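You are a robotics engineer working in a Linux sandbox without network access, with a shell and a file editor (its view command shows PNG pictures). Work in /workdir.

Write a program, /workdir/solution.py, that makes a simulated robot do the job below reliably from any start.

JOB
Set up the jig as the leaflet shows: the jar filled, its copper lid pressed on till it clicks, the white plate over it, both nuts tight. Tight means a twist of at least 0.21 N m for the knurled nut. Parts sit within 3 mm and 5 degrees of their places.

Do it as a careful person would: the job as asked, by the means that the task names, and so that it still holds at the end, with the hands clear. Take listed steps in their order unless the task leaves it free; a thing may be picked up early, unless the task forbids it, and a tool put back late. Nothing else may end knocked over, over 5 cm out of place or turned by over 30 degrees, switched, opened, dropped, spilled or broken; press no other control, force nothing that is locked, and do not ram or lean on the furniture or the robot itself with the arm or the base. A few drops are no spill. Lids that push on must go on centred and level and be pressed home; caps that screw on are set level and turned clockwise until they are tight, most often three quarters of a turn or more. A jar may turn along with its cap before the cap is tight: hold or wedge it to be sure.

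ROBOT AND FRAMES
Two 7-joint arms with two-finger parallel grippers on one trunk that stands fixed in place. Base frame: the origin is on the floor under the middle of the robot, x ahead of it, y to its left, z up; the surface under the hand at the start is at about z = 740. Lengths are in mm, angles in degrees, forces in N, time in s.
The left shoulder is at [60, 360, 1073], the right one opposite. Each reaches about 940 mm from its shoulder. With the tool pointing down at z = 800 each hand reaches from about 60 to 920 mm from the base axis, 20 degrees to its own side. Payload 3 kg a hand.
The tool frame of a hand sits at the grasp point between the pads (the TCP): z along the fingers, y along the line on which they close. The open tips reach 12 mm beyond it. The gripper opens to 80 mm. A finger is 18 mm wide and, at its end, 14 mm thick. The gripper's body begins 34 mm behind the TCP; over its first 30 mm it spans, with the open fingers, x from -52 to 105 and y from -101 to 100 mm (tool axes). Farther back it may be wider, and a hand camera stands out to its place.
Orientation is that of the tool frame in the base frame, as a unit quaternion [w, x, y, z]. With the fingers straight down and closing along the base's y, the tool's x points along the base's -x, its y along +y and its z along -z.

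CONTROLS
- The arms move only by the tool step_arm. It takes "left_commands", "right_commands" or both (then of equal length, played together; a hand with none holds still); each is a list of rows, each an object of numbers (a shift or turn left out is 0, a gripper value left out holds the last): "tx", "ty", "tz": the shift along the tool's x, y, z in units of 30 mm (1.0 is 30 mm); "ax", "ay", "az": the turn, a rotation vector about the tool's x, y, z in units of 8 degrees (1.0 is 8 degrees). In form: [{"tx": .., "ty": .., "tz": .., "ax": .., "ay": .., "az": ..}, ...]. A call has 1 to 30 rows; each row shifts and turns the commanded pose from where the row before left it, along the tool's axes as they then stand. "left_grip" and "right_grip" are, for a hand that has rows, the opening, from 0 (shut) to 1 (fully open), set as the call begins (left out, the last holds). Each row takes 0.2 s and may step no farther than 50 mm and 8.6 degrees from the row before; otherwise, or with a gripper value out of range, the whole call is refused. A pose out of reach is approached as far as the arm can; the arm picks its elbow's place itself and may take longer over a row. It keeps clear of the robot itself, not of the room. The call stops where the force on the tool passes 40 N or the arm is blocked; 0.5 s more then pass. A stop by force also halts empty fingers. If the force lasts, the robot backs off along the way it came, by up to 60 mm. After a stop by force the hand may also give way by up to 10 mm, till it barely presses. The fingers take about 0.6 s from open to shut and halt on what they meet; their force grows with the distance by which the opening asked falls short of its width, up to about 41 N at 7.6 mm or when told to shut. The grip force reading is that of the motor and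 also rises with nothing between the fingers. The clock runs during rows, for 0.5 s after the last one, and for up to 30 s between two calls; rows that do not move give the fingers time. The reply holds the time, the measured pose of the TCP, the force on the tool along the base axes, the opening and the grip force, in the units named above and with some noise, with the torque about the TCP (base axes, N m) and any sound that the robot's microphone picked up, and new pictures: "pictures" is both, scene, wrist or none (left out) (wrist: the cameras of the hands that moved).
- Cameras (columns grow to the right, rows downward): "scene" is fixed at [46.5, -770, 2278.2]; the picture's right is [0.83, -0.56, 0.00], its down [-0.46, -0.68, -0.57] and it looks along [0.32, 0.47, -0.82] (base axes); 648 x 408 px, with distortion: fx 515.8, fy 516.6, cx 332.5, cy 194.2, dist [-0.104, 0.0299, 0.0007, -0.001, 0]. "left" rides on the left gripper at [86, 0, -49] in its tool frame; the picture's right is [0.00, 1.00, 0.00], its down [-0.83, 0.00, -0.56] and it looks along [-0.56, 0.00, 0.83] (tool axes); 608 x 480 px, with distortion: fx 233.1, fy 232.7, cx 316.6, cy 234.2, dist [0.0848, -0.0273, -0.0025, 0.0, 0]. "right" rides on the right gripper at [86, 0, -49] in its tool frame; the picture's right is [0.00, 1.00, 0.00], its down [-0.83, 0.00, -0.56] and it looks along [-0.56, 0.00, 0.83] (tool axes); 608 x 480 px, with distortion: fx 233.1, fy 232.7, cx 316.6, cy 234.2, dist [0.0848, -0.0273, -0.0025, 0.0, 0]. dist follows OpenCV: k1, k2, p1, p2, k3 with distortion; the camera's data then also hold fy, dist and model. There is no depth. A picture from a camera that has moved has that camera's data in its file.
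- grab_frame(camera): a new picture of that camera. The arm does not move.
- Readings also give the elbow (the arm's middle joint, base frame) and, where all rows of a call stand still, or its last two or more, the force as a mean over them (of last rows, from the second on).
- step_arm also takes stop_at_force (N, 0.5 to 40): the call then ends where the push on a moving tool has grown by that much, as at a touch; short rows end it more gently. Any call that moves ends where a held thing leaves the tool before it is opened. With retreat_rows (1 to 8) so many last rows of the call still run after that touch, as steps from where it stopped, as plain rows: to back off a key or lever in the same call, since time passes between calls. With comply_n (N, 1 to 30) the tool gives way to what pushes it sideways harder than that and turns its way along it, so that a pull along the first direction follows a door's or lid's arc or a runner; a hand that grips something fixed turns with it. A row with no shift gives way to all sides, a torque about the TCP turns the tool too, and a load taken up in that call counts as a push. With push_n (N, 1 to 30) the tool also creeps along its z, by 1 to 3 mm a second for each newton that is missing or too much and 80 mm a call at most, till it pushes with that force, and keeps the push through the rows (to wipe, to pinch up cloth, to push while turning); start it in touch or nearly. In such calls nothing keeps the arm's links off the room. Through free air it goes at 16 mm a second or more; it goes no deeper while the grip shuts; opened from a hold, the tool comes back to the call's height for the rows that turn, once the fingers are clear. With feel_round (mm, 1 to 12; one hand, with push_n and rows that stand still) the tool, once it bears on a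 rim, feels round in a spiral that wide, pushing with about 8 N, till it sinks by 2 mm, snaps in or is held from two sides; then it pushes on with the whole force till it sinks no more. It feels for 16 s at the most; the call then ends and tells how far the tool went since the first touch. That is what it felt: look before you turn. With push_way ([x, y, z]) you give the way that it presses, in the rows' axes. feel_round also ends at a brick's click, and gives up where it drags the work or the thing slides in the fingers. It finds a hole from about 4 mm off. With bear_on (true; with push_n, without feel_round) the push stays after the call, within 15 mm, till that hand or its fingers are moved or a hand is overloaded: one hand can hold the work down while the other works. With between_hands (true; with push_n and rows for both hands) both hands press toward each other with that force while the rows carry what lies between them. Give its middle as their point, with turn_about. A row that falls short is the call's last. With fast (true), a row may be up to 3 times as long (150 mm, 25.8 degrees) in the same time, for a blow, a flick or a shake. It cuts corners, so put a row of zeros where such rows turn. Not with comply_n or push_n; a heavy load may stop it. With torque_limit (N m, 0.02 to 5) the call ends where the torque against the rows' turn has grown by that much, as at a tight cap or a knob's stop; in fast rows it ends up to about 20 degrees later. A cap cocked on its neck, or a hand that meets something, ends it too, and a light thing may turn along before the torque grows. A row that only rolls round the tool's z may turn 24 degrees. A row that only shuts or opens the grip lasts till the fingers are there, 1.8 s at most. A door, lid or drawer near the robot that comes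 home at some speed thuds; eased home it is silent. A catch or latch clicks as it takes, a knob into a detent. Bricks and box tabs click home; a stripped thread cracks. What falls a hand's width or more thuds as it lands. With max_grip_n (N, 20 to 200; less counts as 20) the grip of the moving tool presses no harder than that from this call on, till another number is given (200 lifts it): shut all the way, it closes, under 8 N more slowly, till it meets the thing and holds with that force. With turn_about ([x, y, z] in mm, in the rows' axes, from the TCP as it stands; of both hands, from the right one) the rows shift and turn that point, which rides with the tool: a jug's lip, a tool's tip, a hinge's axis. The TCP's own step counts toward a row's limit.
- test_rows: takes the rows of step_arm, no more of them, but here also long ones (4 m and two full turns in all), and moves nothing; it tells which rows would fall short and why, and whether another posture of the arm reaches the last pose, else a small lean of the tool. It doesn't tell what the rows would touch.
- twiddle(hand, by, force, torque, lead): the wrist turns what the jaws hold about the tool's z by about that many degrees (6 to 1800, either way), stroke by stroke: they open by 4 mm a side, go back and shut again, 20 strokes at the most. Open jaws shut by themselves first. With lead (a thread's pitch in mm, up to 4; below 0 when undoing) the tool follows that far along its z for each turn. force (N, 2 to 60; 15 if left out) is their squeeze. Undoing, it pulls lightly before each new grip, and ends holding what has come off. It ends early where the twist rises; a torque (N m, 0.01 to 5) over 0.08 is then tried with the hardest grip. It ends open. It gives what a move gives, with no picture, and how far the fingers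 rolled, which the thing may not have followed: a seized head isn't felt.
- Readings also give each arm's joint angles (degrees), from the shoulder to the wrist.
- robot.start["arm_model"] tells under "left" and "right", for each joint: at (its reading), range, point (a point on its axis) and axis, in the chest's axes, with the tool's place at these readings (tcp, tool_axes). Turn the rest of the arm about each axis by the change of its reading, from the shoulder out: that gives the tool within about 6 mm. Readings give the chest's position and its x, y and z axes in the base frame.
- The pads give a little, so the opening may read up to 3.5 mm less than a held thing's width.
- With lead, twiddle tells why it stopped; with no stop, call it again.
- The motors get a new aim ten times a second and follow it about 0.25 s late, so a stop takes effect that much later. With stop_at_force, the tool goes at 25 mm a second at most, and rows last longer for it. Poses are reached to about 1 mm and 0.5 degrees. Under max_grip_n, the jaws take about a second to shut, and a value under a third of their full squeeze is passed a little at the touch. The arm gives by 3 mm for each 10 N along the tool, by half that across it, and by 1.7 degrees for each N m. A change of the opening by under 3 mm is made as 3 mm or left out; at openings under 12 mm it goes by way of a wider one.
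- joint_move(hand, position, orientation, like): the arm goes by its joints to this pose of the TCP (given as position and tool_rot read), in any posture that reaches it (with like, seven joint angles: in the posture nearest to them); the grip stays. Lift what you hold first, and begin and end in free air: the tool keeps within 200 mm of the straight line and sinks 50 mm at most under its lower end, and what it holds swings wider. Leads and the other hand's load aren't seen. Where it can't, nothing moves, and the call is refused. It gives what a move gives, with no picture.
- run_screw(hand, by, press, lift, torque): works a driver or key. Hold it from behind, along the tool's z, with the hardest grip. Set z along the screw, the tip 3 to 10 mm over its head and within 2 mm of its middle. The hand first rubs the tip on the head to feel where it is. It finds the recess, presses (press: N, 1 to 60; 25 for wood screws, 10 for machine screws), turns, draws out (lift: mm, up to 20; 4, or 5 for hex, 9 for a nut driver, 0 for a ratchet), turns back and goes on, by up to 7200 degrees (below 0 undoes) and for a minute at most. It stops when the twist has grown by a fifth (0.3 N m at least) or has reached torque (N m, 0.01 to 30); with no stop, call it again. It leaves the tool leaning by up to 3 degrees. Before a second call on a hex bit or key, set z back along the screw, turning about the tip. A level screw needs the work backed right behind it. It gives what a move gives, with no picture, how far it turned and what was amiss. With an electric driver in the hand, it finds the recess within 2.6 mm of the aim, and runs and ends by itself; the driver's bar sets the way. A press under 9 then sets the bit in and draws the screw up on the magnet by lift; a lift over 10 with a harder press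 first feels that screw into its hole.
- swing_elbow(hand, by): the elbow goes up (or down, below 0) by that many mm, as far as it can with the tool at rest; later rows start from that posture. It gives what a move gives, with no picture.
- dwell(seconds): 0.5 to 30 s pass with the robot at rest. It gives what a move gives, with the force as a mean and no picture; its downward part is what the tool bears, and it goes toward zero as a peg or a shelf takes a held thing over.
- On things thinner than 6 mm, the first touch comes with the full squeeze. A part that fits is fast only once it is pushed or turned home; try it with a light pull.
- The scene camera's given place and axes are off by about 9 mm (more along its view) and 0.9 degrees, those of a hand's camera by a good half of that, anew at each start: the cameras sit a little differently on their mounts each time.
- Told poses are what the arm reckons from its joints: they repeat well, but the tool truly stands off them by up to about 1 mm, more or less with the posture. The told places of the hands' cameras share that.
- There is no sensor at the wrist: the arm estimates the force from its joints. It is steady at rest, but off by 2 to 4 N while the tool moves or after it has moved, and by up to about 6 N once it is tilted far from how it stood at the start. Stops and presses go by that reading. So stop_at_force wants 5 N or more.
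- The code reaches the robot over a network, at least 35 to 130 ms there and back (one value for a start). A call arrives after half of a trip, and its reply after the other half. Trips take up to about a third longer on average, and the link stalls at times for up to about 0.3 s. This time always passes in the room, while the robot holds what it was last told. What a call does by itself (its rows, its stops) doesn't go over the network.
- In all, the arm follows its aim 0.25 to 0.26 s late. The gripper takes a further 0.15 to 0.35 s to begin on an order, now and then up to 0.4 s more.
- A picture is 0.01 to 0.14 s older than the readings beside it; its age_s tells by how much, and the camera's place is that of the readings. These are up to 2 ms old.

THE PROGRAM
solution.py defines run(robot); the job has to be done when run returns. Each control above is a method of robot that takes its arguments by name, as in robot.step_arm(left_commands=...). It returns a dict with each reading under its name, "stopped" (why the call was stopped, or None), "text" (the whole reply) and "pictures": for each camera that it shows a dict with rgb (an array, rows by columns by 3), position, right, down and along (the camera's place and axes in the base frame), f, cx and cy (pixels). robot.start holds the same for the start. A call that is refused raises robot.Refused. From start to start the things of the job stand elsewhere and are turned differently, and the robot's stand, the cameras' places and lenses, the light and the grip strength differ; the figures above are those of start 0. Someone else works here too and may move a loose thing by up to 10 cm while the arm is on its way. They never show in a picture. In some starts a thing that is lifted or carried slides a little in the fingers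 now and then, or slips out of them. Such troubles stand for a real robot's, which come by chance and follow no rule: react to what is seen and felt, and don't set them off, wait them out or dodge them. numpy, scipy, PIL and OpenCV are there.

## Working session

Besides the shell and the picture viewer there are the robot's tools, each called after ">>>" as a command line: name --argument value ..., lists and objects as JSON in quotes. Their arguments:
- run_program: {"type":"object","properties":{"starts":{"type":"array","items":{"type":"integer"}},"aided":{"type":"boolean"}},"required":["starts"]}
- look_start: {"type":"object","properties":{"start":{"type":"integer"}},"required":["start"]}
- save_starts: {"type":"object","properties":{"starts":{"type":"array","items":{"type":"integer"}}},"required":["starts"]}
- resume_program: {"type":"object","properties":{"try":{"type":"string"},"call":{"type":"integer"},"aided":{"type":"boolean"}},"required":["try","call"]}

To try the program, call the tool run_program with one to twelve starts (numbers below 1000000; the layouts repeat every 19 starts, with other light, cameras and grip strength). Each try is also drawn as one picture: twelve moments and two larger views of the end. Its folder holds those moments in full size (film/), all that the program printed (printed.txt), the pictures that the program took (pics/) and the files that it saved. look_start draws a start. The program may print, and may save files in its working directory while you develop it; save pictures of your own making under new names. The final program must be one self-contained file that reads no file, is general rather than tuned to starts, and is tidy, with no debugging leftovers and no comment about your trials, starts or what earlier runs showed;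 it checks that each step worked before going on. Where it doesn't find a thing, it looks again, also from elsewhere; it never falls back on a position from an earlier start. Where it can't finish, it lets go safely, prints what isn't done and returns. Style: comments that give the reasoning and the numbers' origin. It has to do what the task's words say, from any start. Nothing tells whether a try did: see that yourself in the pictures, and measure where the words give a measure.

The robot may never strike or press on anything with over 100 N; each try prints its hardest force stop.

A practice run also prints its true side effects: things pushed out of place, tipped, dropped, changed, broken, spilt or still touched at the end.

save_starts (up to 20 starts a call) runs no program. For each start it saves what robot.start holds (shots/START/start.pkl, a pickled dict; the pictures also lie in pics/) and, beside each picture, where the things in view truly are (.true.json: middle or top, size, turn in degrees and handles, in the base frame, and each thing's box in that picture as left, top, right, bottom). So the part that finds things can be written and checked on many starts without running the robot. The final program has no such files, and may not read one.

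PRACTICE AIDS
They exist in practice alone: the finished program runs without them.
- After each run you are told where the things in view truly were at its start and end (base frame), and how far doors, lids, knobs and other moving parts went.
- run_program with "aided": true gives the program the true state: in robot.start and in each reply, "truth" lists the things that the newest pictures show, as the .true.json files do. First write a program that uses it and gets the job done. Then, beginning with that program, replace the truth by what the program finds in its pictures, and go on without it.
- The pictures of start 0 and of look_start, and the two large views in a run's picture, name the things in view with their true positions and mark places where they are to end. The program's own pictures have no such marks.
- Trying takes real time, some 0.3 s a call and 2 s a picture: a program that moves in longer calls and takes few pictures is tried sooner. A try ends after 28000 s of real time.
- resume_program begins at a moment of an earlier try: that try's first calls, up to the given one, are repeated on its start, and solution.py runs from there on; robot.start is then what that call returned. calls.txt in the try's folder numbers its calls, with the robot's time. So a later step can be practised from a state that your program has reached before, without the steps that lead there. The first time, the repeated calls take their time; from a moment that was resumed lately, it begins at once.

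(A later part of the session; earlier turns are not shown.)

```bash
cd /workdir && sed -n 1,330p src/p5.py
```

```text
# ---------------------------------------------------------------------------
# What is where
# ---------------------------------------------------------------------------
class Bench:
    """The jig, the leaflet, the plate's rest, the parts that are in place and those that lie loose."""

    def __init__(self, jig, leaflet):
        self.jig, self.leaflet, self.rest = jig, leaflet, None
        self.loose, self.placed = [], []
        self.needed = {"ring": 1, "jar": 1, "bundle": 3, "lid": 1, "spacer": 2, "plate": 1, "washer": 2, "nut": 2}

    def missing(self):
        return {k: n - sum(p.kind == k for p in self.loose + self.placed) for k, n in self.needed.items()}

    def over_base(self, points, margin=0.0):
        return np.all(abs((points[..., :2] - self.jig.centre[:2]) @ spin(self.jig.yaw)[:2, :2]) < np.add(BASE_HALF, margin), -1)

    def cloud(self, but=None):
        """Points on everything that the hand has to keep clear of."""
        jig = self.jig
        clouds = [block(at(jig.centre, TABLE), BASE_HALF, BASE_TOP - TABLE, jig.yaw), self.leaflet.points]
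        for side in (1, -1):
            clouds += [tube(at(jig.post(side), BASE_TOP), POST_RADIUS, SHOULDER - BASE_TOP),
                       tube(at(jig.post(side), SHOULDER), STUD_RADIUS, STUD_TOP - SHOULDER)]
        if self.rest:
            clouds.append(block(at(self.rest.foot, TABLE), REST_HALF, REST_HEIGHT, self.rest.yaw))
        for part in self.loose + self.placed:
            if part is not but:
                clouds.append(part.surface())
            if part.kind == "plate" and part in self.placed:    # the hand comes from above: nothing under it is free
                rim = part.surface()[np.any(abs(SKIN["plate"][:, :2]) == PLATE_HALF, 1)][::4]
                clouds += [rim - drop * UP for drop in range(20, 140, 20)]
        return np.vstack(clouds)

    def obstacles(self, near, but=None):
        cloud = self.cloud(but)
        # The hand widens upward: low things matter only near the fingers.
        return cloud[np.linalg.norm(cloud[:, :2] - near[:2], axis=1) < 190 + 0.7 * (cloud[:, 2] - TABLE)]

    def ground(self, points):
        """The height of the flat top that a part would come to rest on there."""
        z = np.where(self.over_base(points), BASE_TOP, TABLE)
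        z[np.linalg.norm(points[..., :2] - self.jig.centre[:2], axis=-1) < DISC_RADIUS] = DISC_TOP
        for part in self.placed + self.loose:
            top = {"jar": JAR_FLOOR, "lid": 1.5, "plate": part.height}.get(part.kind)
            if top and part.tilt < 3:
                z = np.where(part.covers(points, -2), np.maximum(z, part.foot[2] + top), z)
        return z

    def in_sight(self, part, view):
        """Whether nothing stands between the camera and a part."""
        ray = np.linspace(part.middle, view.place, 60)
        return cKDTree(self.cloud(but=part)).query(ray[ray[:, 2] > part.middle[2] + 8])[0].min(initial=99) > 12

    def add(self, part, views):
        part = part.raised(TABLE)
        if part.kind == "jar":
            part = with_label(part, views_of(part.middle, views, 8))
        if part.kind == "plate" and abs(part.foot[2] - TABLE - REST_HEIGHT) < 3 and not self.rest:
            self.rest = part
        self.loose.append(part)

    def recheck(self, views, centre, radius):
        """Forget the loose parts near a place that the views no longer show where they were."""
        for part in list(self.loose):
            near = [v for v in views_of(part.middle, views) if self.in_sight(part, v)]
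            if len(near) >= 2 and apart(part.middle, centre) < radius:
                fitted, share = fit_part(part, near, 3)
                if share < 0.85 * ENOUGH[part.kind][1] or apart(fitted.middle, part.middle) > 3:
                    self.loose.remove(part)

    def strays(self, views, centre, radius, kind):
        """Patches of a kind's colour near a place that nothing known explains, the likeliest first."""
        alike = {"purple": ("bundle", "jar")}.get(COLOUR[kind], [k for k in SIZE if COLOUR[k] == COLOUR[kind]])

        def free(grid):
            return ~np.any([self.leaflet.covers(grid), self.over_base(grid, 1) & (COLOUR[kind] == "dark") & (self.ground(grid) < 800)]
                           + [p.covers(grid, 1) for p in self.loose + self.placed if p.kind in alike], 0)

        spots = spot_parts(views, kind, [(c - radius, c + radius) for c in centre[:2]], free, self.ground)
        return [(score, guess) for score, guess in spots if score > 0.6 * ENOUGH[kind][0]]

    def clear_spots(self, part, arm):
        """A few places on the table, near a part and within an arm's easy reach, with room for it and the hand."""
        spots = table_grid((-150, 121), (-520, 521), 15.0).reshape(-1, 2) + self.jig.centre[:2]
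        room = cKDTree(self.cloud(but=part)[:, :2]).query(spots)[0] - max(part.radius, part.height / 2)
        cost = (300 / np.clip(room, 1, 110) + 0.004 * np.linalg.norm(spots - part.middle[:2], axis=1)
                + 0.02 * np.maximum(np.linalg.norm(spots - arm.shoulder[:2], axis=1) - 660, 0)
                + 0.03 * np.maximum(self.jig.centre[0] - 110 - spots[:, 0], 0))     # the table's edge is near
        return [(100 - score, at(spot, TABLE)) for score, spot in peaks(100 - cost, spots, 80, 60, 3)]


# ---------------------------------------------------------------------------
# Handling the parts
# ---------------------------------------------------------------------------
class Retry(Exception):
    """A step went wrong in a way that a fresh look at a place may mend."""

    def __init__(self, reason, place):
        super().__init__(reason)
        self.place = place


# A way of setting a part down: what it costs, where its foot goes, the hand's yaw, the part's axis.
Seat = collections.namedtuple("Seat", "cost foot yaw axis", defaults=[UP])


# A honeycomb of places to try, nearest first. The jaws centre a part between them, so it reaches farther along them.
DABS = sorted((np.array([1.5 * (i + j % 2 / 2), 1.3 * j, 0]) for i in range(-6, 7) for j in range(-3, 4)),
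              key=lambda d: np.hypot(d[0] / 1.6, d[1]))[:40]


class Handler:
    def __init__(self, robot):
        self.robot = robot
        self.left, self.right = self.arms = Arm(robot, "left"), Arm(robot, "right")
        self.bench = self.working = self.grip = None
        self.doubted = False

    def note(self, *words):
        pass

    # ----- moving about --------------------------------------------------

    def park(self, arm):
        arm.rise(STUD_TOP + 50 + max(hang(arm.axes)))
        arm.move(np.array([640, 520 * arm.side, 1080.0]), np.zeros(3))

    def travel(self, arm, position, angles):
        """With an empty hand: up, then across. One arm works at a time; the other waits by its shoulder."""
        if self.working is not arm:
            self.park(self.left if arm is self.right else self.right)
            self.working = arm
        for _ in range(2):
            if arm.wound_up():
                self.note("UNWIND", arm.joints)
                self.park(arm)
                arm.unwind()
                self.note("UNWOUND", arm.joints)
            clear = STUD_TOP + 23 + max(*hang(arm.axes), *hang(tool_axes(*angles)))
            arm.rise(clear)
            arrived = arm.move(at(position, max(position[2], clear)), np.array(angles, float), opening=80)
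            if not arm.wound_up():
                break
        if not arrived:
            raise Retry(f"the {arm.name} arm was stopped ({arm.stopped or 'out of reach'})", position)

    # ----- looking -------------------------------------------------------

    def glance(self, arm, position, yaw):
        """A picture from there, or from as near as the arm reaches."""
        self.travel(arm, arm.within_reach(position, tool_axes(yaw), 12), (yaw, 0, 0))
        return arm.look()

    def get_bearings(self):
        """Find the jig, calibrate both cameras on it, and find the leaflet and the parts."""
        spots = [spot_jig(View(self.robot.start["pictures"][a.name])) for a in self.arms]
        for arm, x, y in ((self.left, 600, 100), (self.right, 600, -200), (self.left, 600, 350)):
            if max(score for score, _ in spots) < 0.6:
                spots.append(spot_jig(self.glance(arm, (x, y, 1100), 0)))
        score, rough = max(spots, key=lambda s: s[0])
        if score < 0.45:
            raise Failed("the jig was not found")
        views, facing_leaflet = [], []
        for arm in self.arms:
            def tour(stops):
                return [self.glance(arm, rough.centre + (dx, dy * arm.side, z), yaw * arm.side).picture
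                        for dx, dy, z, yaw in stops]

            pictures = tour(((-150, 40, 1090, 0), (-60, 0, 980, 0), (0, 0, 980, 70), (0, 60, 980, -90), (-20, 20, 980, -175)))
            arm.mount, arm.jig, share = calibrate(pictures)
            if share < 0.6:
                pictures += tour(((-30, 0, 1030, -135), (-30, 30, 1030, -45), (-30, 0, 1030, 35)))
                arm.mount, arm.jig, share = calibrate(pictures)
            if share < 0.5:
                raise Failed(f"the {arm.name} camera could not be calibrated")
            pictures += tour(((20, 250, 1000, -175), (0, 380, 1000, -90), (10, 260, 1000, 0), (-120, 260, 1000, 0)))
            own = [View(p, arm.mount) for p in pictures]
            views += own
            facing_leaflet += own[:2] + own[-2:]
        self.bench = Bench(self.right.jig, Leaflet(facing_leaflet, self.right.jig))
        for part in find_parts(views, lambda g: self.bench.over_base(g, 1) | self.bench.leaflet.covers(g), self.bench.needed):
            self.bench.add(part, views)

    def nearer(self, place):
        return self.left if place[1] > self.bench.jig.centre[1] else self.right

    def look_round(self, arm, place, height):
        """Pictures from four sides, with the TCP at a height over a place or as near as it can get."""
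        views, obstacles = [], self.bench.obstacles(place)
        for yaw in sorted(arm.mid_yaw + np.array([-120, -40, 40, 120]), reverse=bool(arm.angles[0] > arm.mid_yaw)):
            axes = tool_axes(yaw)
            above = arm.within_reach(at(place, max(height, TRAVEL + 20)), axes, 12)
            self.travel(arm, above, (yaw, 0, 0))
            for z in np.arange(height, TRAVEL, 20):
                if arm.awkwardness(at(above, z), axes, yaw, 80, obstacles, 15) < 3:
                    arm.move(at(above, z))
                    break
            views.append(arm.look())
        return views

    def survey(self, centre, radius=200.0):
        """Look at an area from four sides, then closely at whatever might be a missing part."""
        bench = self.bench
        views = self.look_round(self.nearer(centre), centre, 1000)
        bench.recheck(views, centre, radius)
        for kind in SIZE:
            for score, guess in bench.strays(views, centre, radius, kind)[:3] if bench.missing()[kind] > 0 else ():
                if bench.missing()[kind] < 1 or any(p.covers(guess.middle) for p in bench.loose if p.kind == kind):
                    continue
                # From this height the part fills about a fifth of the picture, and the tips clear it however it lies.
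                close = self.look_round(self.nearer(guess.foot), guess.foot, guess.foot[2] + 45 + 1.6 * np.hypot(guess.radius, guess.height / 2))
                rivals = [k for group in ALIKE if kind in group for k in group if bench.missing()[k] > 0]
                _, part, colour, share = max((any_pose(Part(k, guess.foot, guess.axes), close, bench.ground) for k in rivals), key=lambda f: f[0])
                self.note("stray", part, f"z{part.middle[2]:.1f} t{part.tilt:.0f} spot {score:.2f} colour {colour:.2f} share {share:.2f} |",
                          *(f"{f[1].tilt:.0f}:{f[0]:.2f}" for f in any_pose.dbg))
                if share > 0.85 * ENOUGH[part.kind][1] and colour > ENOUGH[part.kind][0]:
                    bench.add(part, close)
        self.note("survey", centre, [f"{p} z{p.middle[2]:.0f} t{p.tilt:.0f}" for p in bench.loose if apart(p.foot, centre) < 270], {k: n for k, n in bench.missing().items() if n})

    def find_all(self, kind, near):
        """Search the table, from a place outward, for as long as a part of this kind is missing."""
        places = [self.bench.jig.centre + (dx, dy, 0) for dy in (-260, 260, 0, -520, 520) for dx in (-110, 130)]
        for place in sorted(places, key=lambda p: apart(p, near)):
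            if self.bench.missing()[kind] > 0:
                self.survey(place)

    # ----- planning ------------------------------------------------------

    def plan(self, parts, seats, snug=False):
        """The least awkward part, grip and seat. seats(grip, part) gives those to try, the best first for each yaw."""
        best, known, around = (np.inf, None, None, None), {}, {}

        def possible(grip, part):
            key = (grip.arm, round(grip.lean), *grip.offset.round(), part.kind == "jar" and grip.yaw)
            if key not in known:
                found = {}
                for seat in seats(grip, part):
                    spot = (*seat.foot[:2].round(), seat.yaw)
                    if spot not in found:
                        if spot[:2] not in around:
                            around[spot[:2]] = self.bench.obstacles(seat.foot, but=part if len(parts) == 1 else None)
                        # In a snug place the fingers may come to a touch, as they open by only 1 mm there.
                        cost = grip.arm.awkwardness(*grip.pose(*seat[1:]), seat.yaw, HELD_WIDTH[part.kind] + 2 if snug
                                                    else max(grip.release, HELD_WIDTH[part.kind]), around[spot[:2]], 0 if snug else 1)
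                        if cost < np.inf:
                            found[spot] = seat._replace(cost=seat.cost + cost * (0.2 if snug else 1))
                known[key] = list(found.values())
            return known[key]

        for part, arm in itertools.product(parts, self.arms):
            if apart(part.middle, arm.shoulder) > 1000:
                continue
            obstacles = self.bench.obstacles(part.middle, but=part)
            for posed in [part] + [part.reversed()] * (part.kind in REVERSIBLE and part.tilt > 60):
                for grip in sorted(grips_on(posed, arm), key=lambda g: g.cost):
                    # What lies far out leaves few ways of holding it, so it gets the first and roomiest seat.
                    cost = grip.cost + 0.05 * min(1000 - apart(part.middle, arm.shoulder), 230) * snug
                    if cost < best[0]:
                        pose = *grip.pose(posed.foot, grip.yaw, posed.axis), grip.yaw
                        pick = arm.awkwardness(*pose, grip.opening, obstacles)
                        if pick == np.inf:
                            pick, grip.opening = 3 + arm.awkwardness(*pose, grip.release, obstacles), grip.release
                        cost += pick
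                    if cost < best[0]:
                        for seat in possible(grip, posed if posed is not part else part):
                            total = cost + seat.cost + 0.008 * abs(seat.yaw - grip.yaw) + 0.002 * apart(seat.foot, part.foot)
                            if total < best[0]:
                                best = (total, (part, posed), grip, seat)
        if best[1]:
            self.note("plan", best[1][1], f"tilt {best[1][1].tilt:.0f} cost {best[0]:.1f}", best[2].arm.name, f"yaw {best[2].yaw:.0f} lean {best[2].lean:.0f}", best[2].offset, best[3].foot, round(best[3].yaw), best[3].axis)
        return best

    # ----- taking and setting down ---------------------------------------

    def pick(self, known, part, grip):
        """Close in on a part and grip it, looking again at every stage as someone may have moved it."""
        arm, kind, bench = grip.arm, part.kind, self.bench
        tcp, angles = grip.on(part)
        self.travel(arm, at(tcp, TRAVEL + 20), angles)
        views, tilted = [], part.tilt % 180 > 0.5
        for stage in range(3):
            tcp, angles = grip.on(part)
            if stage == 1:
                above = at(tcp, max(tcp[2] + 45, part.surface()[:, 2].max() + 25))
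                arm.move(above, angles, opening=grip.opening)
                arm.settle(above, angles, 0.6)
            elif stage == 2 and arm.lower(tcp[2]) and arm.position[2] > tcp[2] + 1.5:
                bench.loose.remove(known)
                raise Retry(f"the hand met something over the {part}", part.middle)
            views.append(arm.look())
            fitted, share = fit_part(part, views, 5 if stage == 0 else 2, 1.0 if tilted else 0.7, 3 if tilted else 0.01)
            alone = fit_part(fitted, views[-1:], 1.5)[1]
            self.note("look", stage, fitted.middle, round(share, 2), round(alone, 2))
            if stage < 2 and (alone < 0.7 * ENOUGH[kind][1] or apart(fitted.middle, known.middle) > 8):
                bench.loose.remove(known)
                raise Retry(f"the {known} is not where it was", known.middle)
            if stage == 0 and not self.doubted:
                for other in bench.loose:
                    shown = colour_at(other, views[0]) if other is not known and apart(other.foot, tcp) < 260 else None
                    if shown is not None and shown < 0.2 and other.kind != "plate" and bench.in_sight(other, views[0]):
                        self.doubted = True
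                        raise Retry(f"the {other} is not where it was", other.middle)
            if alone > 0.7 * ENOUGH[kind][1]:
                if kind == "plate":
                    grip.yaw += wrap(fitted.yaw - grip.yaw, 180)
                part = fitted
        self.doubted = False
        tcp, angles = grip.on(part)
        arm.settle(at(tcp, arm.aim[2]), angles)
        arm.jaws(80 if kind == "lid" else 0, 20 if kind == "bundle" else 200)
        self.note("grip", arm.width, arm.position, arm.force)
        bench.loose.remove(known)
        if not self.holds(grip):
            arm.jaws(grip.opening)
            raise Retry(f"the jaws missed the {part}", part.middle)
        # The jaws centre the part between them, but along them it stays where it stood.
        grip.offset[[0, 2]] = ((arm.position - part.foot) @ frame_about(part.axis, grip.yaw))[[0, 2]]
        self.grip = grip
        self.note("GRIPPED", kind, grip.held().middle, round(grip.held().tilt), arm.look() and "")

    def holds(self, grip):
        return (abs(grip.arm.width - HELD_WIDTH[grip.kind]) < {"jar": 1.1, "bundle": 5.0}.get(grip.kind, 3.0)
                and "left the tool" not in grip.arm.stopped)

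    def check_held(self):
        grip = self.grip
        if not self.holds(grip):
```

```bash
cd /workdir && sed -n 331,800p src/p5.py; cat src/z_dev.py
```

```text
            self.grip, place = None, grip.held().middle
            self.note("SLIP", grip.kind, grip.arm.width, grip.held().foot, grip.arm.stopped[:30])
            grip.arm.jaws(grip.release)
            raise Retry(f"the {grip.kind} slipped from the fingers", place)

    def carry(self, seat, gap):
        """Carry the held part to `gap` over a seat. Gives the height of the TCP at which it sits there."""
        grip, bench = self.grip, self.bench
        arm = grip.arm

        def target():
            position, axes = grip.pose(*seat[1:])
            return position + gap * UP, tool_angles(axes, seat.yaw)

        def risk(points):   # what falls on the jig is hard to get at, what falls near the table's edge is lost
            return 1 + 2 * bench.over_base(points, 10) + np.maximum(bench.jig.centre[0] - 130 - points[:, 0], 0) / 20

        way = low_way(grip, *target(), bench.cloud(), risk)
        self.note("way", len(way[0]), "top", round(way[0][:, 2].max() - way[0][-1, 2]), "high rows", np.sum(way[0][:, 2] - grip.offset[2] > 800))
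        arrived = arm.follow(*way)
        self.check_held()
        if not arrived:
            raise Retry(f"the {arm.name} arm was stopped ({arm.stopped or 'out of reach'})", arm.position)
        self.note("INHAND", grip.kind, grip.held().middle, round(grip.held().tilt), arm.look() and "")
        if grip.kind in ("ring", "jar"):      # pinched at one side, these sag or swivel a little
            part, share = fit_part(grip.held(), [arm.look()], 4, 3, 3)
            self.note("in hand", (part.foot - grip.held().foot) @ arm.axes, part.tilt, round(share, 2))
            if share > ENOUGH[grip.kind][1]:
                grip.offset, grip.stance = (arm.position - part.foot) @ part.axes, part.axes.T @ arm.axes
        arm.settle(*target(), 0.4)
        self.check_held()
        return target()[0][2] - gap

    def lower_into(self, z, slack, over, play):
        """Lower the held part to z, or till it rests. If it catches on the way, dab round for the way in.

        Rubbing it round would twist it in the fingers. play is how far (mm) it may be off and still go in.
        """
        arm = self.grip.arm
        middle, angles, dabs = arm.aim.copy(), arm.angles.copy(), enumerate(DABS)
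        while arm.lower(z - over) and arm.position[2] > z + slack:
            self.check_held()
            caught = arm.position[2]
            self.note("caught", arm.position, round(caught - z, 1))
            for n, dab in dabs:
                spot = middle + play * spin(angles[0]) @ dab
                # 4 mm past the touch is a push of about 6 N. The plate may also be out of line by half a degree.
                way = [at(arm.aim, caught + 3)] * 2 + [at(spot, caught + h) for h in (3, 3, 0, -4)]
                arm.follow(way, [angles + (0.5 * ((n + 1) % 3 - 1), 0, 0)] * 6)
                self.check_held()
                if arm.position[2] < caught - 2.6:
                    self.note("dabbed", n, dab, arm.position)
                    break
            else:
                raise Retry(f"the {self.grip.kind} did not go in", arm.position)
        self.check_held()
        self.note("touch", arm.position, round(arm.position[2] - z, 1), arm.force)

    def let_go(self):
        grip, self.grip = self.grip, None
        grip.arm.jaws(grip.release)
        grip.arm.rise(grip.arm.aim[2] + 25, step=13)
        grip.arm.anchor()       # a push leaves the pose asked for deeper than the one measured

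    def table_seats(self, grip, part, leans, spots):
        """Ways of setting a part on the table with its axis leaning by given angles."""
        for (cost, spot), lean in itertools.product(spots, leans):
            depth = -(SKIN[part.kind] @ turn([0, lean, 0])[2]).min()
            for yaw in grip.arm.yaws(15):
                axis = spin(yaw) @ turn([0, lean, 0])[:, 2]
                # A lying part is next taken with the wrist over its top end, which should be toward the robot.
                away = 3 * (1 + axis @ unit(at(spot - grip.arm.shoulder, 0))) * (abs(lean) > 45)
                yield Seat(cost + away + 0.2 * abs(wrap(lean, 90)), spot + depth * UP - at(axis, 0) * part.height / 2, yaw, axis)

    def set_down(self, seat):
        arm = self.grip.arm
        arm.lower(self.carry(seat, 12) - 5)
        self.check_held()
        self.let_go()

    def put_aside(self):
        """Set the held part down on the table, so that the hand is free."""
        grip = self.grip
        part, cloud = grip.held(), self.bench.cloud()
        grip.arm.rise(grip.arm.aim[2] + 12)
        seats = [s._replace(cost=s.cost + 0.008 * abs(s.yaw - grip.arm.angles[0])
                            + grip.arm.awkwardness(*grip.pose(*s[1:]), s.yaw, grip.opening, self.bench.obstacles(s.foot)))
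                 for s in self.table_seats(grip, part, (0, 90 * np.sign(grip.lean)), self.bench.clear_spots(part, grip.arm)[:2])]
        seat = min(seats, key=lambda s: s.cost, default=None)
        if seat is None or seat.cost == np.inf:
            grip.arm.lower(TABLE + TIP)
            self.let_go()
        else:
            self.set_down(seat)
        return grip.arm.position

    def relay(self, parts):
        """Set a part that cannot be put in place from where it lies down anew: upright, or else a step nearer to it."""
        for part in parts:
            spots = {arm: self.bench.clear_spots(part, arm) for arm in self.arms}
            for leans in ((0, 8, -8), (90, -90, 100, -100, 107, -107))[:1 + (90 in RESTS[part.kind] and part.tilt > 30)]:
                _, found, grip, seat = self.plan([part], lambda g, p: self.table_seats(g, p, leans, spots[g.arm]))
                if found:
                    self.pick(*found, grip)
                    self.set_down(seat)
                    self.survey(seat.foot)
                    return
        raise Failed(f"the hand cannot get at the {parts[0]}")

    def fetch(self, kind, seats, snug=False):
        """Grip a part so that it can be put in one of the seats. Gives that seat."""
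        for _ in range(4):
            parts = [p for p in self.bench.loose if p.kind == kind]
            if not parts:
                raise Failed(f"no {kind} was found")
            _, found, grip, seat = self.plan(parts, seats, snug)
            if found:
                self.pick(*found, grip)
                return seat
            self.relay(parts)
        raise Failed(f"no way was found to put the {kind} in place")


# ---------------------------------------------------------------------------
# The job
# ---------------------------------------------------------------------------
# Where each part's foot comes to rest: the heights of the stack, added up.
SEAT = {"ring": BASE_TOP, "jar": DISC_TOP, "bundle": DISC_TOP + JAR_FLOOR, "lid": DISC_TOP + 131,
        "spacer": SHOULDER, "plate": SHOULDER + 25, "washer": SHOULDER + 35, "nut": SHOULDER + 43}
NUT_LOOSE = STUD_TOP - 8        # a nut slides down this far before its thread takes


class Job(Handler):
    def __init__(self, robot):
        super().__init__(robot)
        self.offsets = {}       # how far the ring and the jar stand off the jig's middle

    def place_of(self, kind, arm, side=0):
        """Where a part belongs, as this arm's own camera has measured the jig."""
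        return at(arm.jig.post(side), SEAT[kind] + arm.jig.rise)

    def measure(self, kind, arm, side=0, views=None):
        """Fit a part in its place. Gives it and the views, or None if it is not there."""
        foot = self.place_of(kind, arm, side)
        if kind == "nut" and side not in self.tight:
            foot[2] += NUT_LOOSE - SEAT["nut"]
        views = views or self.look_round(arm, foot, TRAVEL + 10)
        part, share = fit_part(Part(kind, foot, spin(arm.jig.yaw + 90)), views, 4, 0.3, 1)
        self.note("confirm", kind, part.foot - foot, round(part.tilt, 1), round(share, 2), len(views))
        if share > 0.8 * ENOUGH[kind][1] and np.linalg.norm(part.foot - foot) < 4.5 and part.tilt < 4:
            self.offsets[kind] = at(part.foot - foot, 0)
            return with_label(part, views) if kind == "jar" else part
        return None

    def confirm(self, kind, side=0):
        """Look at a part that has just been let go: on the hand's way up and, in doubt, from all round."""
        arm = self.working
        views = [arm.look()]
        arm.rise(TRAVEL + 20)
        part = self.measure(kind, arm, side, views + [arm.look()]) or self.measure(kind, arm, side)
        if not part:
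            raise Retry(f"the {kind} is not in its place", self.place_of(kind, arm, side))
        self.bench.placed.append(part)

    def put_ring(self, _):
        seat = self.fetch("ring", lambda g, _: [Seat(0, self.place_of("ring", g.arm), yaw) for yaw in g.arm.yaws(7.5)])
        self.lower_into(self.carry(seat, 16), 2.8, 6, 1.2)
        self.let_go()
        self.confirm("ring")

    def put_jar(self, _):
        def label_to_front(grip, jar):
            label = bearing(jar.axes[:, 0] @ frame_about(jar.axis, grip.yaw))
            yaw = grip.arm.mid_yaw + wrap(self.bench.jig.yaw + 180 - label - grip.arm.mid_yaw)
            return [Seat(0, self.place_of("jar", grip.arm) + self.offsets["ring"], yaw)]

        seat = self.fetch("jar", label_to_front)
        self.lower_into(self.carry(seat, 26), 7, 6, 1.2)
        self.let_go()
        self.confirm("jar")

    def put_bundle(self, _):
        way, radius = ((41, 29), (139, 29), (-90, 24))[sum(p.kind == "bundle" for p in self.bench.placed)]
        way += self.bench.jig.yaw

        def lowest(grip, _):
            """The hand's body stops at the jar's rim, so the bundle has to be let go a little over the floor."""
            foot = self.place_of("bundle", grip.arm) + self.offsets["jar"] + radius * heading(way)
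            yaws = np.concatenate([grip.arm.yaws(180, way + d) for d in (0, 6, -6, 12, -12)])
            return [Seat(fall, foot + fall * UP, yaw) for yaw in yaws for fall in range(0, 31, 2)] * bool(abs(grip.lean) < 33)

        seat = self.fetch("bundle", lowest, snug=True)
        arm = self.working
        gap = SEAT["jar"] + SIZE["jar"][1] + 8 - seat.foot[2]
        z = self.carry(seat, gap)
        # Slowly past the rim, and again for the last of the way.
        if not arm.lower(z + gap - 16) and arm.move(at(arm.aim, z + 12), step=18):
            arm.lower(z - 3)
        self.check_held()
        self.note("touch", round(arm.position[2] - z, 1))
        if arm.position[2] > z + 15:
            raise Retry("the bundle did not go in", arm.position)
        self.let_go()
        arm.rise(TRAVEL + 20)
        self.note("confirm", "bundle", arm.look() and "")
        self.bench.placed.append(Part("bundle", at(seat.foot, SEAT["bundle"])))

    def put_lid(self, _):
        self.measure("jar", self.left)
        seat = self.fetch("lid", lambda g, _: [Seat(0, self.place_of("lid", g.arm) + self.offsets["jar"], yaw)
                                               for yaw in g.arm.yaws(7.5)] * bool(abs(g.lean) < 1))
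        arm = self.working
        z = self.carry(seat, 22)
        self.lower_into(z, 5, 6, 1.0)
        for push in (22, 30):
            arm.press(push, 8)
            self.note("push", arm.position, round(arm.position[2] - z, 1), arm.force)
            if "snap" in arm.text:
                break
        # The push bends the arm and drags the jar aside: ease off before letting go.
        arm.press(3, 10)
        self.note("ease", arm.position, arm.force)
        self.let_go()
        self.confirm("lid")

    def true_up_jar(self, _):
        """The jar has 2.6 mm of play and may have turned a little: set it right by its lid."""
        arm = self.left
        for _ in range(4):
            views = self.look_round(arm, arm.jig.centre, TRAVEL + 10)
            lid = self.measure("lid", arm, views=views)
            if not lid:
                raise Failed("the lid does not sit on the jar")
            shift = -self.offsets["lid"]
            twist = wrap(arm.jig.yaw + 180 - with_label(Part("jar", self.place_of("jar", arm) - shift), views).yaw)
            self.note("true up", shift, round(twist, 1))
            if np.linalg.norm(shift) < 1.3 and abs(twist) < 2:
                return
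            tcp, angles = at(lid.foot, SEAT["lid"] + arm.jig.rise + TIP + 4), np.array([arm.mid_yaw + 60, 0, 0])
            self.travel(arm, at(tcp, TRAVEL), angles)
            arm.move(tcp + 30 * UP, opening=OPENINGS["lid"][0])
            arm.lower(tcp[2])
            arm.settle(tcp, angles)
            arm.jaws(80)
            arm.anchor()
            arm.settle(arm.position + shift, arm.angles + (twist, 0, 0))
            arm.jaws(OPENINGS["lid"][1])
            arm.rise(arm.aim[2] + 25, step=13)

    def put_plate(self, _):
        seat = self.fetch("plate", lambda g, _: [Seat(0, self.place_of("plate", g.arm), yaw) for yaw in g.arm.yaws(180, g.arm.jig.yaw + 90)])
        self.lower_into(self.carry(seat, STUD_TOP + 10 - seat.foot[2]), 15, 6, 0.6)
        self.let_go()
        self.confirm("plate")

    def put_on_stud(self, kind, side):
        rest = NUT_LOOSE if kind == "nut" else SEAT[kind]

        def lowest(grip, _):
            """As low on the stud as the hand gets, and at least 10 mm down it."""
            foot = self.place_of(kind, grip.arm, side) + (rest - SEAT[kind]) * UP
            return [Seat(0.1 * fall, foot + fall * UP, yaw) for yaw in grip.arm.yaws(15)
                    for fall in {"spacer": (12, 24, 36, 48), "washer": (0, 6, 13), "nut": (0,)}[kind]] * bool(abs(grip.lean) < 53)

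        seat = self.fetch(kind, lowest)
        z = self.carry(seat, STUD_TOP + 12 - seat.foot[2])
        self.lower_into(z, STUD_TOP - 4 - seat.foot[2], 4 if seat.foot[2] < rest + 3 else 0, 0.6)
        self.let_go()
        self.confirm(kind, side)

    def over_nut(self, arm, side, foot):
        """Bring the open jaws round the head of the nut whose foot is at this height."""
        nut, angles = at(arm.jig.post(side), foot + arm.jig.rise), np.array([arm.mid_yaw, 0, 0])
        self.travel(arm, at(nut, TRAVEL), angles)
        arm.move(nut + 40 * UP, opening=42)
        arm.settle(nut + 40 * UP, angles)
        arm.lower(nut[2] + 16)

    def run_down(self, side):
        arm = self.left if side > 0 else self.right
        self.over_nut(arm, side, NUT_LOOSE)
        for _ in range(7):      # it takes 6.4 turns of the M8 thread; a call makes about two and a half
            arm.read(self.robot.twiddle(hand=arm.name, by=1800, force=20, torque=0.35, lead=1.25))
            arm.anchor()
            self.note("twiddle", arm.position, arm.angles, arm.width, arm.stopped, [l for l in arm.text.split("\n") if "roll" in l])
            if arm.stopped:
                break
        arm.rise(arm.aim[2] + 25, step=13)
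        self.tight.add(side)
        self.confirm("nut", side)
        self.bench.placed.pop()

    def tighten(self, side):
        """Turn the nut on with the hardest grip till the twist has grown by 0.4 N m: the reading ripples by 0.12."""
        arm = self.left if side > 0 else self.right
        self.over_nut(arm, side, SEAT["nut"])
        start = arm.angles.copy()
        for _ in range(4):
            arm.jaws(0)
            before = arm.torque[2]
            arm.play([{"az": 0.4}] * 20, torque_limit=0.4)
            self.note("twist", arm.width, round(arm.torque[2] - before, 2), arm.stopped[:90], round(start[0] - tool_angles(arm.axes, start[0])[0]))
            stopped = arm.stopped
            arm.jaws(42)
            arm.anchor()
            if stopped:
                break
            arm.move(arm.aim, start)
        arm.rise(arm.aim[2] + 25, step=13)

    def steps(self):
        sides = ((-1, "right"), (1, "left"))
        steps = [("the ring", "ring", self.put_ring, 0), ("the jar", "jar", self.put_jar, 0)]
        steps += [(f"bundle {n}", "bundle", self.put_bundle, 0) for n in (1, 2, 3)]
        steps += [("the lid", "lid", self.put_lid, 0), ("truing up the jar", None, self.true_up_jar, 0)]
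        for kind in ("spacer", "washer", "nut"):
            steps += [(f"the {name} {kind}", kind, lambda s, k=kind: self.put_on_stud(k, s), side) for side, name in sides]
            if kind == "spacer":
                steps.append(("the plate", "plate", self.put_plate, 0))
        steps += [(f"running down the {name} nut", None, self.run_down, side) for side, name in sides]
        return steps + [(f"tightening the {name} nut", None, self.tighten, side) for side, name in sides]

    def attempt(self, name, kind, step, side):
        place = None
        for _ in range(10):
            try:
                if self.grip:
                    place = self.put_aside()
                if kind and place is not None:
                    if kind != "bundle" and apart(place, self.bench.jig.post(side)) < 50:
                        part = self.measure(kind, self.working, side)      # it may have dropped into its place
                        if part:
                            return self.bench.placed.append(part)
                    self.survey(place)
                if kind:
                    self.find_all(kind, self.bench.jig.centre if place is None else place)
                return step(side)
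            except Retry as trouble:
                print(f"{name}: {trouble}; looking again")
                place = trouble.place
        raise Failed("it went wrong again and again")

    def run(self):
        self.tight = set()
        self.get_bearings()
        for name, kind, step, side in self.steps():
            self.note("==", name)
            self.attempt(name, kind, step, side)
        self.park(self.working)


def run(robot):
    Job(robot).run()


# ======== development only ========
import traceback, json, sys
np.set_printoptions(suppress=True, precision=1, linewidth=200)
_LOG = []; _J = []
class _Spy:
    def __init__(s, robot): s._r, s.n, s.start, s.Refused, s.t = robot, 0, robot.start, robot.Refused, 0
    def __getattr__(s, name):
        def call(**kw):
            rep = s.rep = getattr(s._r, name)(**kw); s.n += 1; s.t = rep.get("time_s", s.t)
            if "left_joint angles" in rep: _J.append(f"{s.n} {name} " + " | ".join(" ".join(f"{a:.0f}" for a in list(rep[h + "_joint angles"]) + list(rep[h + "_position"])) for h in ("left", "right")))
            keys = ('time_s', 'left_', 'right_', 'chest', 'left joints', 'right joints')
            extra = [l for l in rep.get("text", "").split("\n") if not l.startswith(keys)]
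            if name == "grab_frame":
                arm = getattr(s.job, kw["camera"])
                s.shots.append(dict(n=s.n, hand=arm.name, mount=list(arm.mount), width=arm.width, pos=list(arm.position), axes=arm.axes.tolist(), truth=[(t["name"], t["centre"], t["yaw"], t["tilt"]) for t in rep.get("truth", [])]))
                s.truth = rep.get("truth", []) or s.truth
            elif extra and name == "step_arm":
                extra = [l.replace("the force on the tool changed by as much as was asked", "touch").split("; the commanded")[0] for l in extra if not l.startswith("stops so far") and "as much as was asked" not in l]
                if not extra: return rep
                _LOG.append(f"      {s.n} {extra}"[:260])
            return rep
        return call
def _note(self, *words):
    if words[0] == "==": self.robot.kind = [w for w in words[1].split() if not w.isdigit()][-1]
    _LOG.append(f"{self.robot.n} " + " ".join(str(w).replace("\n", "|") for w in words))
    if words[0] in ("survey", "confirm", "stray", "true up"):
        _LOG.append("      TRUE " + str([(*map(int, t["centre"]), t["tilt"]) + (t["yaw"],) * (self.robot.kind == "jar") for t in self.robot.truth if t["name"].split()[-1] == self.robot.kind]))
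    if words[0] in ("INHAND", "GRIPPED"):
        T = [t for t in self.robot.truth if t["name"].split()[-1] == words[1]]
        if T:
            t = min(T, key=lambda t: np.linalg.norm(t["centre"] - words[2])); _LOG[-1] += f" true off {(t['centre'] - words[2]) @ spin(self.working.angles[0])} tilt {t['tilt']}"
Handler.note = _note
def run(robot):
    spy = _Spy(robot); spy.shots = []; spy.truth = []
    job = spy.job = Job(spy)
    import builtins
    def say(*a): _LOG.append(f"{spy.n} PRINT " + " ".join(map(str, a))); builtins.print(spy.n, *a)
    globals()["print"] = say
    try:
        job.run()
    except Exception:
        _LOG.append(traceback.format_exc()); builtins.print(spy.n, traceback.format_exc()[-120:])
    open("joints.txt", "w").write("\n".join(_J)); open("log.txt", "w").write("\n".join(_LOG)); json.dump(spy.shots, open("shots.json", "w"))
```

```bash
cd /workdir && cat dev.py fell.py t11.py t14.py t15.py t18.py; ls runs; ls runs/023* | head -30
```

```text
import glob,json,sys,pickle,time
src=''.join(open(f).read() for f in sorted(glob.glob('/workdir/src/p*.py')))
open('/workdir/v/_all.py','w').write(src)
exec(compile(src,'/workdir/v/_all.py','exec'))
import geo
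np.set_printoptions(suppress=True,linewidth=200,precision=2)
def pics(run,h): return [geo.load(f) for f in sorted(glob.glob(f'/workdir/runs/{run}/pics/*_{h}.png')) if '/000_' not in f]
def truth_of(s):
    out={}
    for c in('scene','left','right'):
        for t in json.load(open(f'/workdir/shots/{s%19}/pics/000_{c}.true.json'))['things']: out[t['name'],tuple(t['centre'])]=t
    return list(out.values())
def draw(v,curves,z=1,box=None,gain=1.3,img=None):
    im=np.clip((v.rgb if img is None else img)*gain,0,255).astype(np.uint8)
    if box is None: box=(0,0,im.shape[1],im.shape[0])
    x0,y0,x1,y1=[int(a) for a in box]
    im=cv2.warpAffine(im,np.array([[z,0,-x0*z],[0,z,-y0*z]],float),((x1-x0)*z,(y1-y0)*z),flags=cv2.INTER_CUBIC)
    for P in curves:
        for u in (v.project(P) if P.shape[1]==3 else P):
            if np.all(np.abs(u)<1e4): cv2.circle(im,(int(round((u[0]-x0)*z)),int(round((u[1]-y0)*z))),1 if z>1 else 0,(255,0,0) if P.shape[1]==3 else (0,255,0),-1)
    return im[::-1,::-1].copy()
def sheet(ims,cols,f='/workdir/v/a.png',scale=1):
    h=max(i.shape[0] for i in ims);w=max(i.shape[1] for i in ims);M=np.zeros((-(-len(ims)//cols)*h,cols*w,3),np.uint8)
    for k,i in enumerate(ims): M[k//cols*h:k//cols*h+i.shape[0],k%cols*w:k%cols*w+i.shape[1]]=i if i.ndim==3 else i[...,None]
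    if scale!=1: M=cv2.resize(M,None,fx=scale,fy=scale,interpolation=cv2.INTER_AREA)
    geo.save(f,M)
def shots(run):
    off=dict(left=[],right=[]);out={};fs=sorted([f for f in glob.glob(f'/workdir/runs/{run}/pics/*.png') if '/000_' not in f],key=lambda f:int(f.split('/')[-1].split('_')[0]))
    for s,f in zip(json.load(open(f'/workdir/runs/{run}/shots.json')),fs):
        p=geo.load(f);off[s['hand']].append(np.array(p['position'])-s['pos']-np.array(s['axes'])@CAMERA_IN_TOOL);p['position']=np.array(p['position'])-np.median(off[s['hand']],0)
        v=View(p,np.array(s['mount']),s['width']);v.s=s;v.tcp=np.array(s['pos']);v.tool=np.array(s['axes']);out[s['n']]=v
    return out
from dev import *
import re,os
def cases():
    if os.path.exists('v/fell.pkl'): return pickle.load(open('v/fell.pkl','rb'))
    out=[]
    for d in sorted(glob.glob('runs/019_start*')):
        S=shots(d[5:])
        for l in open(d+'/log.txt'):
            m=re.match(r'\d+ FELL (\w+) \[(.*?)\] yaw (\S+) tilt (\S+) from .* shots (\d+) (\d+)',l)
            if not m: continue
            V=[v for n,v in S.items() if int(m[5])<n<=int(m[6])]; c=np.array(m[2].split(),float)
            if len(V)<4 or c[2]<700: continue
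            T={}
            for v in V:
                for t in v.s['truth']:
                    T={k:x for k,x in T.items() if not(k[0]==t[0] and apart(k[1],t[1])<8)}; T[t[0],tuple(t[1])]=t
            out.append(dict(run=d[5:],kind=m[1],c=c,tilt=float(m[4]),truth=list(T.values()),pics=[(v.picture,v.mount,v.opening) for v in V]))
    pickle.dump(out,open('v/fell.pkl','wb')); return out
def views(c): return [View(*p) for p in c['pics']]
if __name__=='__main__':
    C=cases(); print(len(C)); ims=[]
    want=[('nut',180),('nut',43),('nut',0),('spacer',90),('washer',90),('bundle',90),('jar',90),('lid',180),('lid',23),('plate',13)]
    for k,t in want:
        c=[c for c in C if c['kind']==k and c['tilt']==t][0]
        for v in views(c)[:4:2]+views(c)[3:]:
            r=int({'bundle':70,'jar':110,'lid':70,'plate':130}.get(k,25)); u=v.project(c['c'])
            ims.append(cv2.resize(draw(v,[],3,(u[0]-r,u[1]-r,u[0]+r,u[1]+r),1.1),(230,230),interpolation=cv2.INTER_AREA))
    sheet(ims,6)
from dev import *
# offline planning on true layouts
class R: start={f'{h}_{k}':v for h in('left','right') for k,v in dict(tool_rot=[0,0,1,0],position=[600,0,1100],ft_force=[0,0,0],wrist_torque=[0,0,0],gripper_width=80).items()}
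class Done(Exception): pass
for s in map(int,sys.argv[1:]):
    J=Job(R()); jig=Jig(740,50,0); J.left.jig=J.right.jig=jig
    class L: points=np.zeros((0,3))
    B=J.bench=Bench(jig,L)
    for t in truth_of(s):
        k=t['name'].split()[-1]
        if k in SIZE: B.loose.append(Part(k,at(t['centre'],t['foot_top_z'][0]),spin(t['yaw']+(270 if k=='jar' else 0))))
        if k=='plate': B.rest=B.loose[-1]
    out=[]
    def fetch(kind,seats,snug=False):
        t0=time.time()
        c,found,g,seat=J.plan([p for p in B.loose if p.kind==kind],seats,snug); t1=time.time()
        if not found: out.append(f'{kind} NONE {[str(p) for p in B.loose if p.kind==kind]}'); B.loose.remove([p for p in B.loose if p.kind==kind][0]); raise Done
        B.loose.remove(found[0]); a=g.arm; a.aim,a.angles=g.on(found[1])
        gap=dict(ring=16,jar=26,lid=22,bundle=906-seat.foot[2]).get(kind,944-seat.foot[2])
        p,ax=g.pose(*seat[1:])
        risk=lambda P:1+2*B.over_base(P,10)+np.maximum(610-P[:,0],0)/20
        W,A=low_way(g,p+gap*UP,tool_angles(ax,seat.yaw),B.cloud(),risk)
        ways.append(np.vstack([a.aim,W])-(0,0,g.offset[2]))
        out.append(f"{kind} c{c:.0f} {a.name[0]} y{g.yaw:.0f}>{seat.yaw:.0f} l{g.lean:.0f} f{seat.foot[2]-SEAT[kind]:.0f} rows{len(W)}/{np.sum(W[:,2]-g.offset[2]>800)} top{W[:,2].max()-W[-1,2]:.0f} t{t1-t0:.1f}+{time.time()-t1:.1f}")
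        B.placed.append(Part(kind,at(seat.foot,SEAT[kind]),spin(90))); raise Done
    J.fetch=fetch; ways=[]; C0=B.cloud()
    for n,k,st in J.steps()[:-2]:
        try: st()
        except Done: pass
    print(s,*out,sep='\n   ')
im=np.full((560,1000,3),255,np.uint8)
px=lambda p:(int(550-p[1]),int(1030-p[0]))
for p in C0: cv2.circle(im,px(p),1,(150,150,150))
for W in ways:
    for a,b in zip(W,W[1:]): h=np.clip((b[2]-740)/200,0,1); cv2.line(im,px(a),px(b),(int(255*h),0,int(255*(1-h))),2); cv2.circle(im,px(b),3,(0,0,0))
sheet([im],1)
from dev import *
def overlay(v,part,r=None,z=5,name=None):
    u=v.project(part.middle); r=r or int(1.5*np.hypot(part.radius,part.height/2)*v.focal[0]/np.linalg.norm(v.place-part.middle))
    cur=[part.foot+e[0]@part.axes.T for e,c in outline(part.kind,(v.place-part.foot)@part.axes)]
    img=None if not name else np.dstack([np.clip(colour_map(v,name),0,1.3)*180]*3)
    return cv2.resize(draw(v,cur,z,(u[0]-r,u[1]-r,u[0]+r,u[1]+r),1.1,img),(300,300),interpolation=cv2.INTER_AREA)
if __name__=='__main__':
    S=shots('023_start0'); ims=[]
    for name in (None,'brass'):
        for n in (380,382,384): ims.append(overlay(S[n],Part('nut',(823,-324,740)),name=name))
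        for n in (419,421): ims.append(overlay(S[n],Part('nut',(740,-45,928)),name=name))
    sheet(ims,5)
from dev import *
import dev,re
cases=[]
for run in ('023_start0','023_start11','022_start1','022_start5','022_start10','022_start12','022_start14','022_start7'):
    S=shots(run); L=open(f'runs/{run}/log.txt').read().split('\n'); cur=None
    for l in L:
        m=re.match(r'(\d+) plan nut at \((\d+), (-?\d+)',l)
        if m: cur=[]
        elif ' plan ' in l: cur=None
        m=re.match(r'(\d+) look (\d)',l)
        if m and cur is not None:
            cur.append(S[int(m[1])])
            if m[2]=='2':
                T=min([t for t in cur[-1].s['truth'] if 'nut' in t[0]],key=lambda t:apart(t[1],cur[-1].tcp)); cases.append((cur,np.array(T[1],float)))
print(len(cases))
for col in ():
  for R in (14.7,14.3):
    dev.NUT_COLLAR=col; SIZE['nut']=(R,17.)
    out=[]
    for V,c in cases:
        p,sh=fit_part(Part('nut',at(c,740)+(1,1,0)),V,3); h=bearing(-V[-1].tool[:,0])
        out.append([*((p.foot-at(c,740))@spin(h)),sh])
    print(col,R,np.mean(out,0),np.std(out,0))
print('----')
def mk(rt,zt,rb,zb):
    def outl(kind,eye):
        top=silhouette(rt,zb,zt,eye); bot=silhouette(rb,zb,zt,eye)
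        e=[(join(top[0],bot[1],silhouette(rt,zb+1,zt,eye)[2]),'brass')]
        if abs(eye[2]-17)>0.3*np.linalg.norm(eye): e.append((circle(17*UP,4.2,20,outward=-1),'bright'))
        return e
    return outl
for P in [(14.4,16.5,13.5,7),(14.4,16.5,13,7),(14.4,16.5,12.5,6),(14.4,16.5,12,5),(14.4,16.5,13,6),(14.4,16.5,13.5,8),(14.2,16.5,13,7),(14.6,16,13,7),(14.2,17,13,7)]:
    dev.outline=mk(*P); out=[]
    for V,c in cases:
        p,sh=fit_part(Part('nut',at(c,740)+(1,1,0)),V,3); h=bearing(-V[-1].tool[:,0])
        out.append([*((p.foot-at(c,740))@spin(h)),sh])
    print(P,np.mean(out,0),np.std(out,0))
from dev import *
import dev,re
cases=collections.defaultdict(list)
for run in sorted(glob.glob('runs/023_*'))+sorted(glob.glob('runs/022_*'))[:7]:
    run=run[5:]; S=shots(run); cur=None
    for l in open(f'runs/{run}/log.txt'):
        m=re.match(r'(\d+) confirm (lid|jar|ring) .*?( \d)?$',l)
        if m:
            V=[S[n] for n in sorted(S) if n<=int(m[1])][-int(m[3] or 2):]; k=m[2]
            T=[t for t in V[-1].s['truth'] if t[0].endswith(k)]
            if T: cases[k].append((V,Part(k,at(T[0][1],SEAT[k])),'seat%d'%len(V)))
        m=re.match(r'(\d+) plan (\w+)',l)
        if m: cur=[];kk=m[2]
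        m=re.match(r'(\d+) look (\d)',l)
        if m and kk in('lid','jar','ring'):
            cur.append(S[int(m[1])])
            T=[t for t in cur[-1].s['truth'] if t[0].endswith(kk)]
            if m[2]=='2' and T and T[0][3]==0: cases[kk].append((cur,Part(kk,at(T[0][1],740)),'pick'))
base=dev.outline; cm=dev.colour_map
def test(k,label):
    out=collections.defaultdict(list)
    for V,t,g in cases[k]:
        p,sh=fit_part(Part(k,t.foot+(1.5,-1.5,0)),V,4,0.7); h=bearing(-V[-1].tool[:,0])
        out[g].append([*((p.foot-t.foot)@spin(h)),sh])
    print(k,label,*(f"| {g} {np.mean(o,0)} sd{np.std(o,0)[:2]}" for g,o in sorted(out.items())))
if __name__=='__main__':
  for clip in (0,1):
    dev.colour_map=(lambda v,n: cm(v,n) if n=='bright' else np.clip(cm(v,n),-.1,1.2)) if clip else cm
    dev.outline=base
    for k in('lid','jar','ring'): test(k,f'base clip{clip}')
    for r,lo,hi in ((55,10,12.5),(55,9,13),(54.5,10,12),(55,11,11.5)):
        dev.outline=lambda kind,eye:[(join(*silhouette(r,lo,hi,eye)[:2]),'copper')]
        test('lid',(r,lo,hi,clip))
002_start5
003_start0
004_start0
005_start0
006_start0
007_start0
008_start0
009_start0
010_start0
011_start0
012_start1
012_start10
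012_start11
012_start12
012_start2
012_start3
012_start4
012_start5
012_start6
012_start7
012_start8
012_start9
013_start0
013_start4
014_start0
014_start4
015_start0
015_start13
015_start4
015_start7
016_start1
016_start2
016_start3
016_start4
016_start5
016_start6
017_start0
017_start13
017_start14
017_start7
018_start0
018_start1
018_start13
018_start2
018_start4
018_start7
019_start20
019_start21
019_start22
019_start23
019_start24
019_start25
019_start26
019_start27
020_start13
020_start3
020_start9
021_start13
022_start0
022_start1
022_start10
022_start11
022_start12
022_start14
022_start2
022_start4
022_start5
022_start6
022_start7
022_start8
023_start0
023_start11
023_start2
023_start4
runs/023_start0:
calls.txt
film
film.png
joints.txt
log.txt
pics
printed.txt
shots.json
solution.py

runs/023_start11:
calls.txt
film
film.png
joints.txt
log.txt
pics
printed.txt
shots.json
solution.py

runs/023_start2:
calls.txt
film
film.png
joints.txt
log.txt
pics
printed.txt
```

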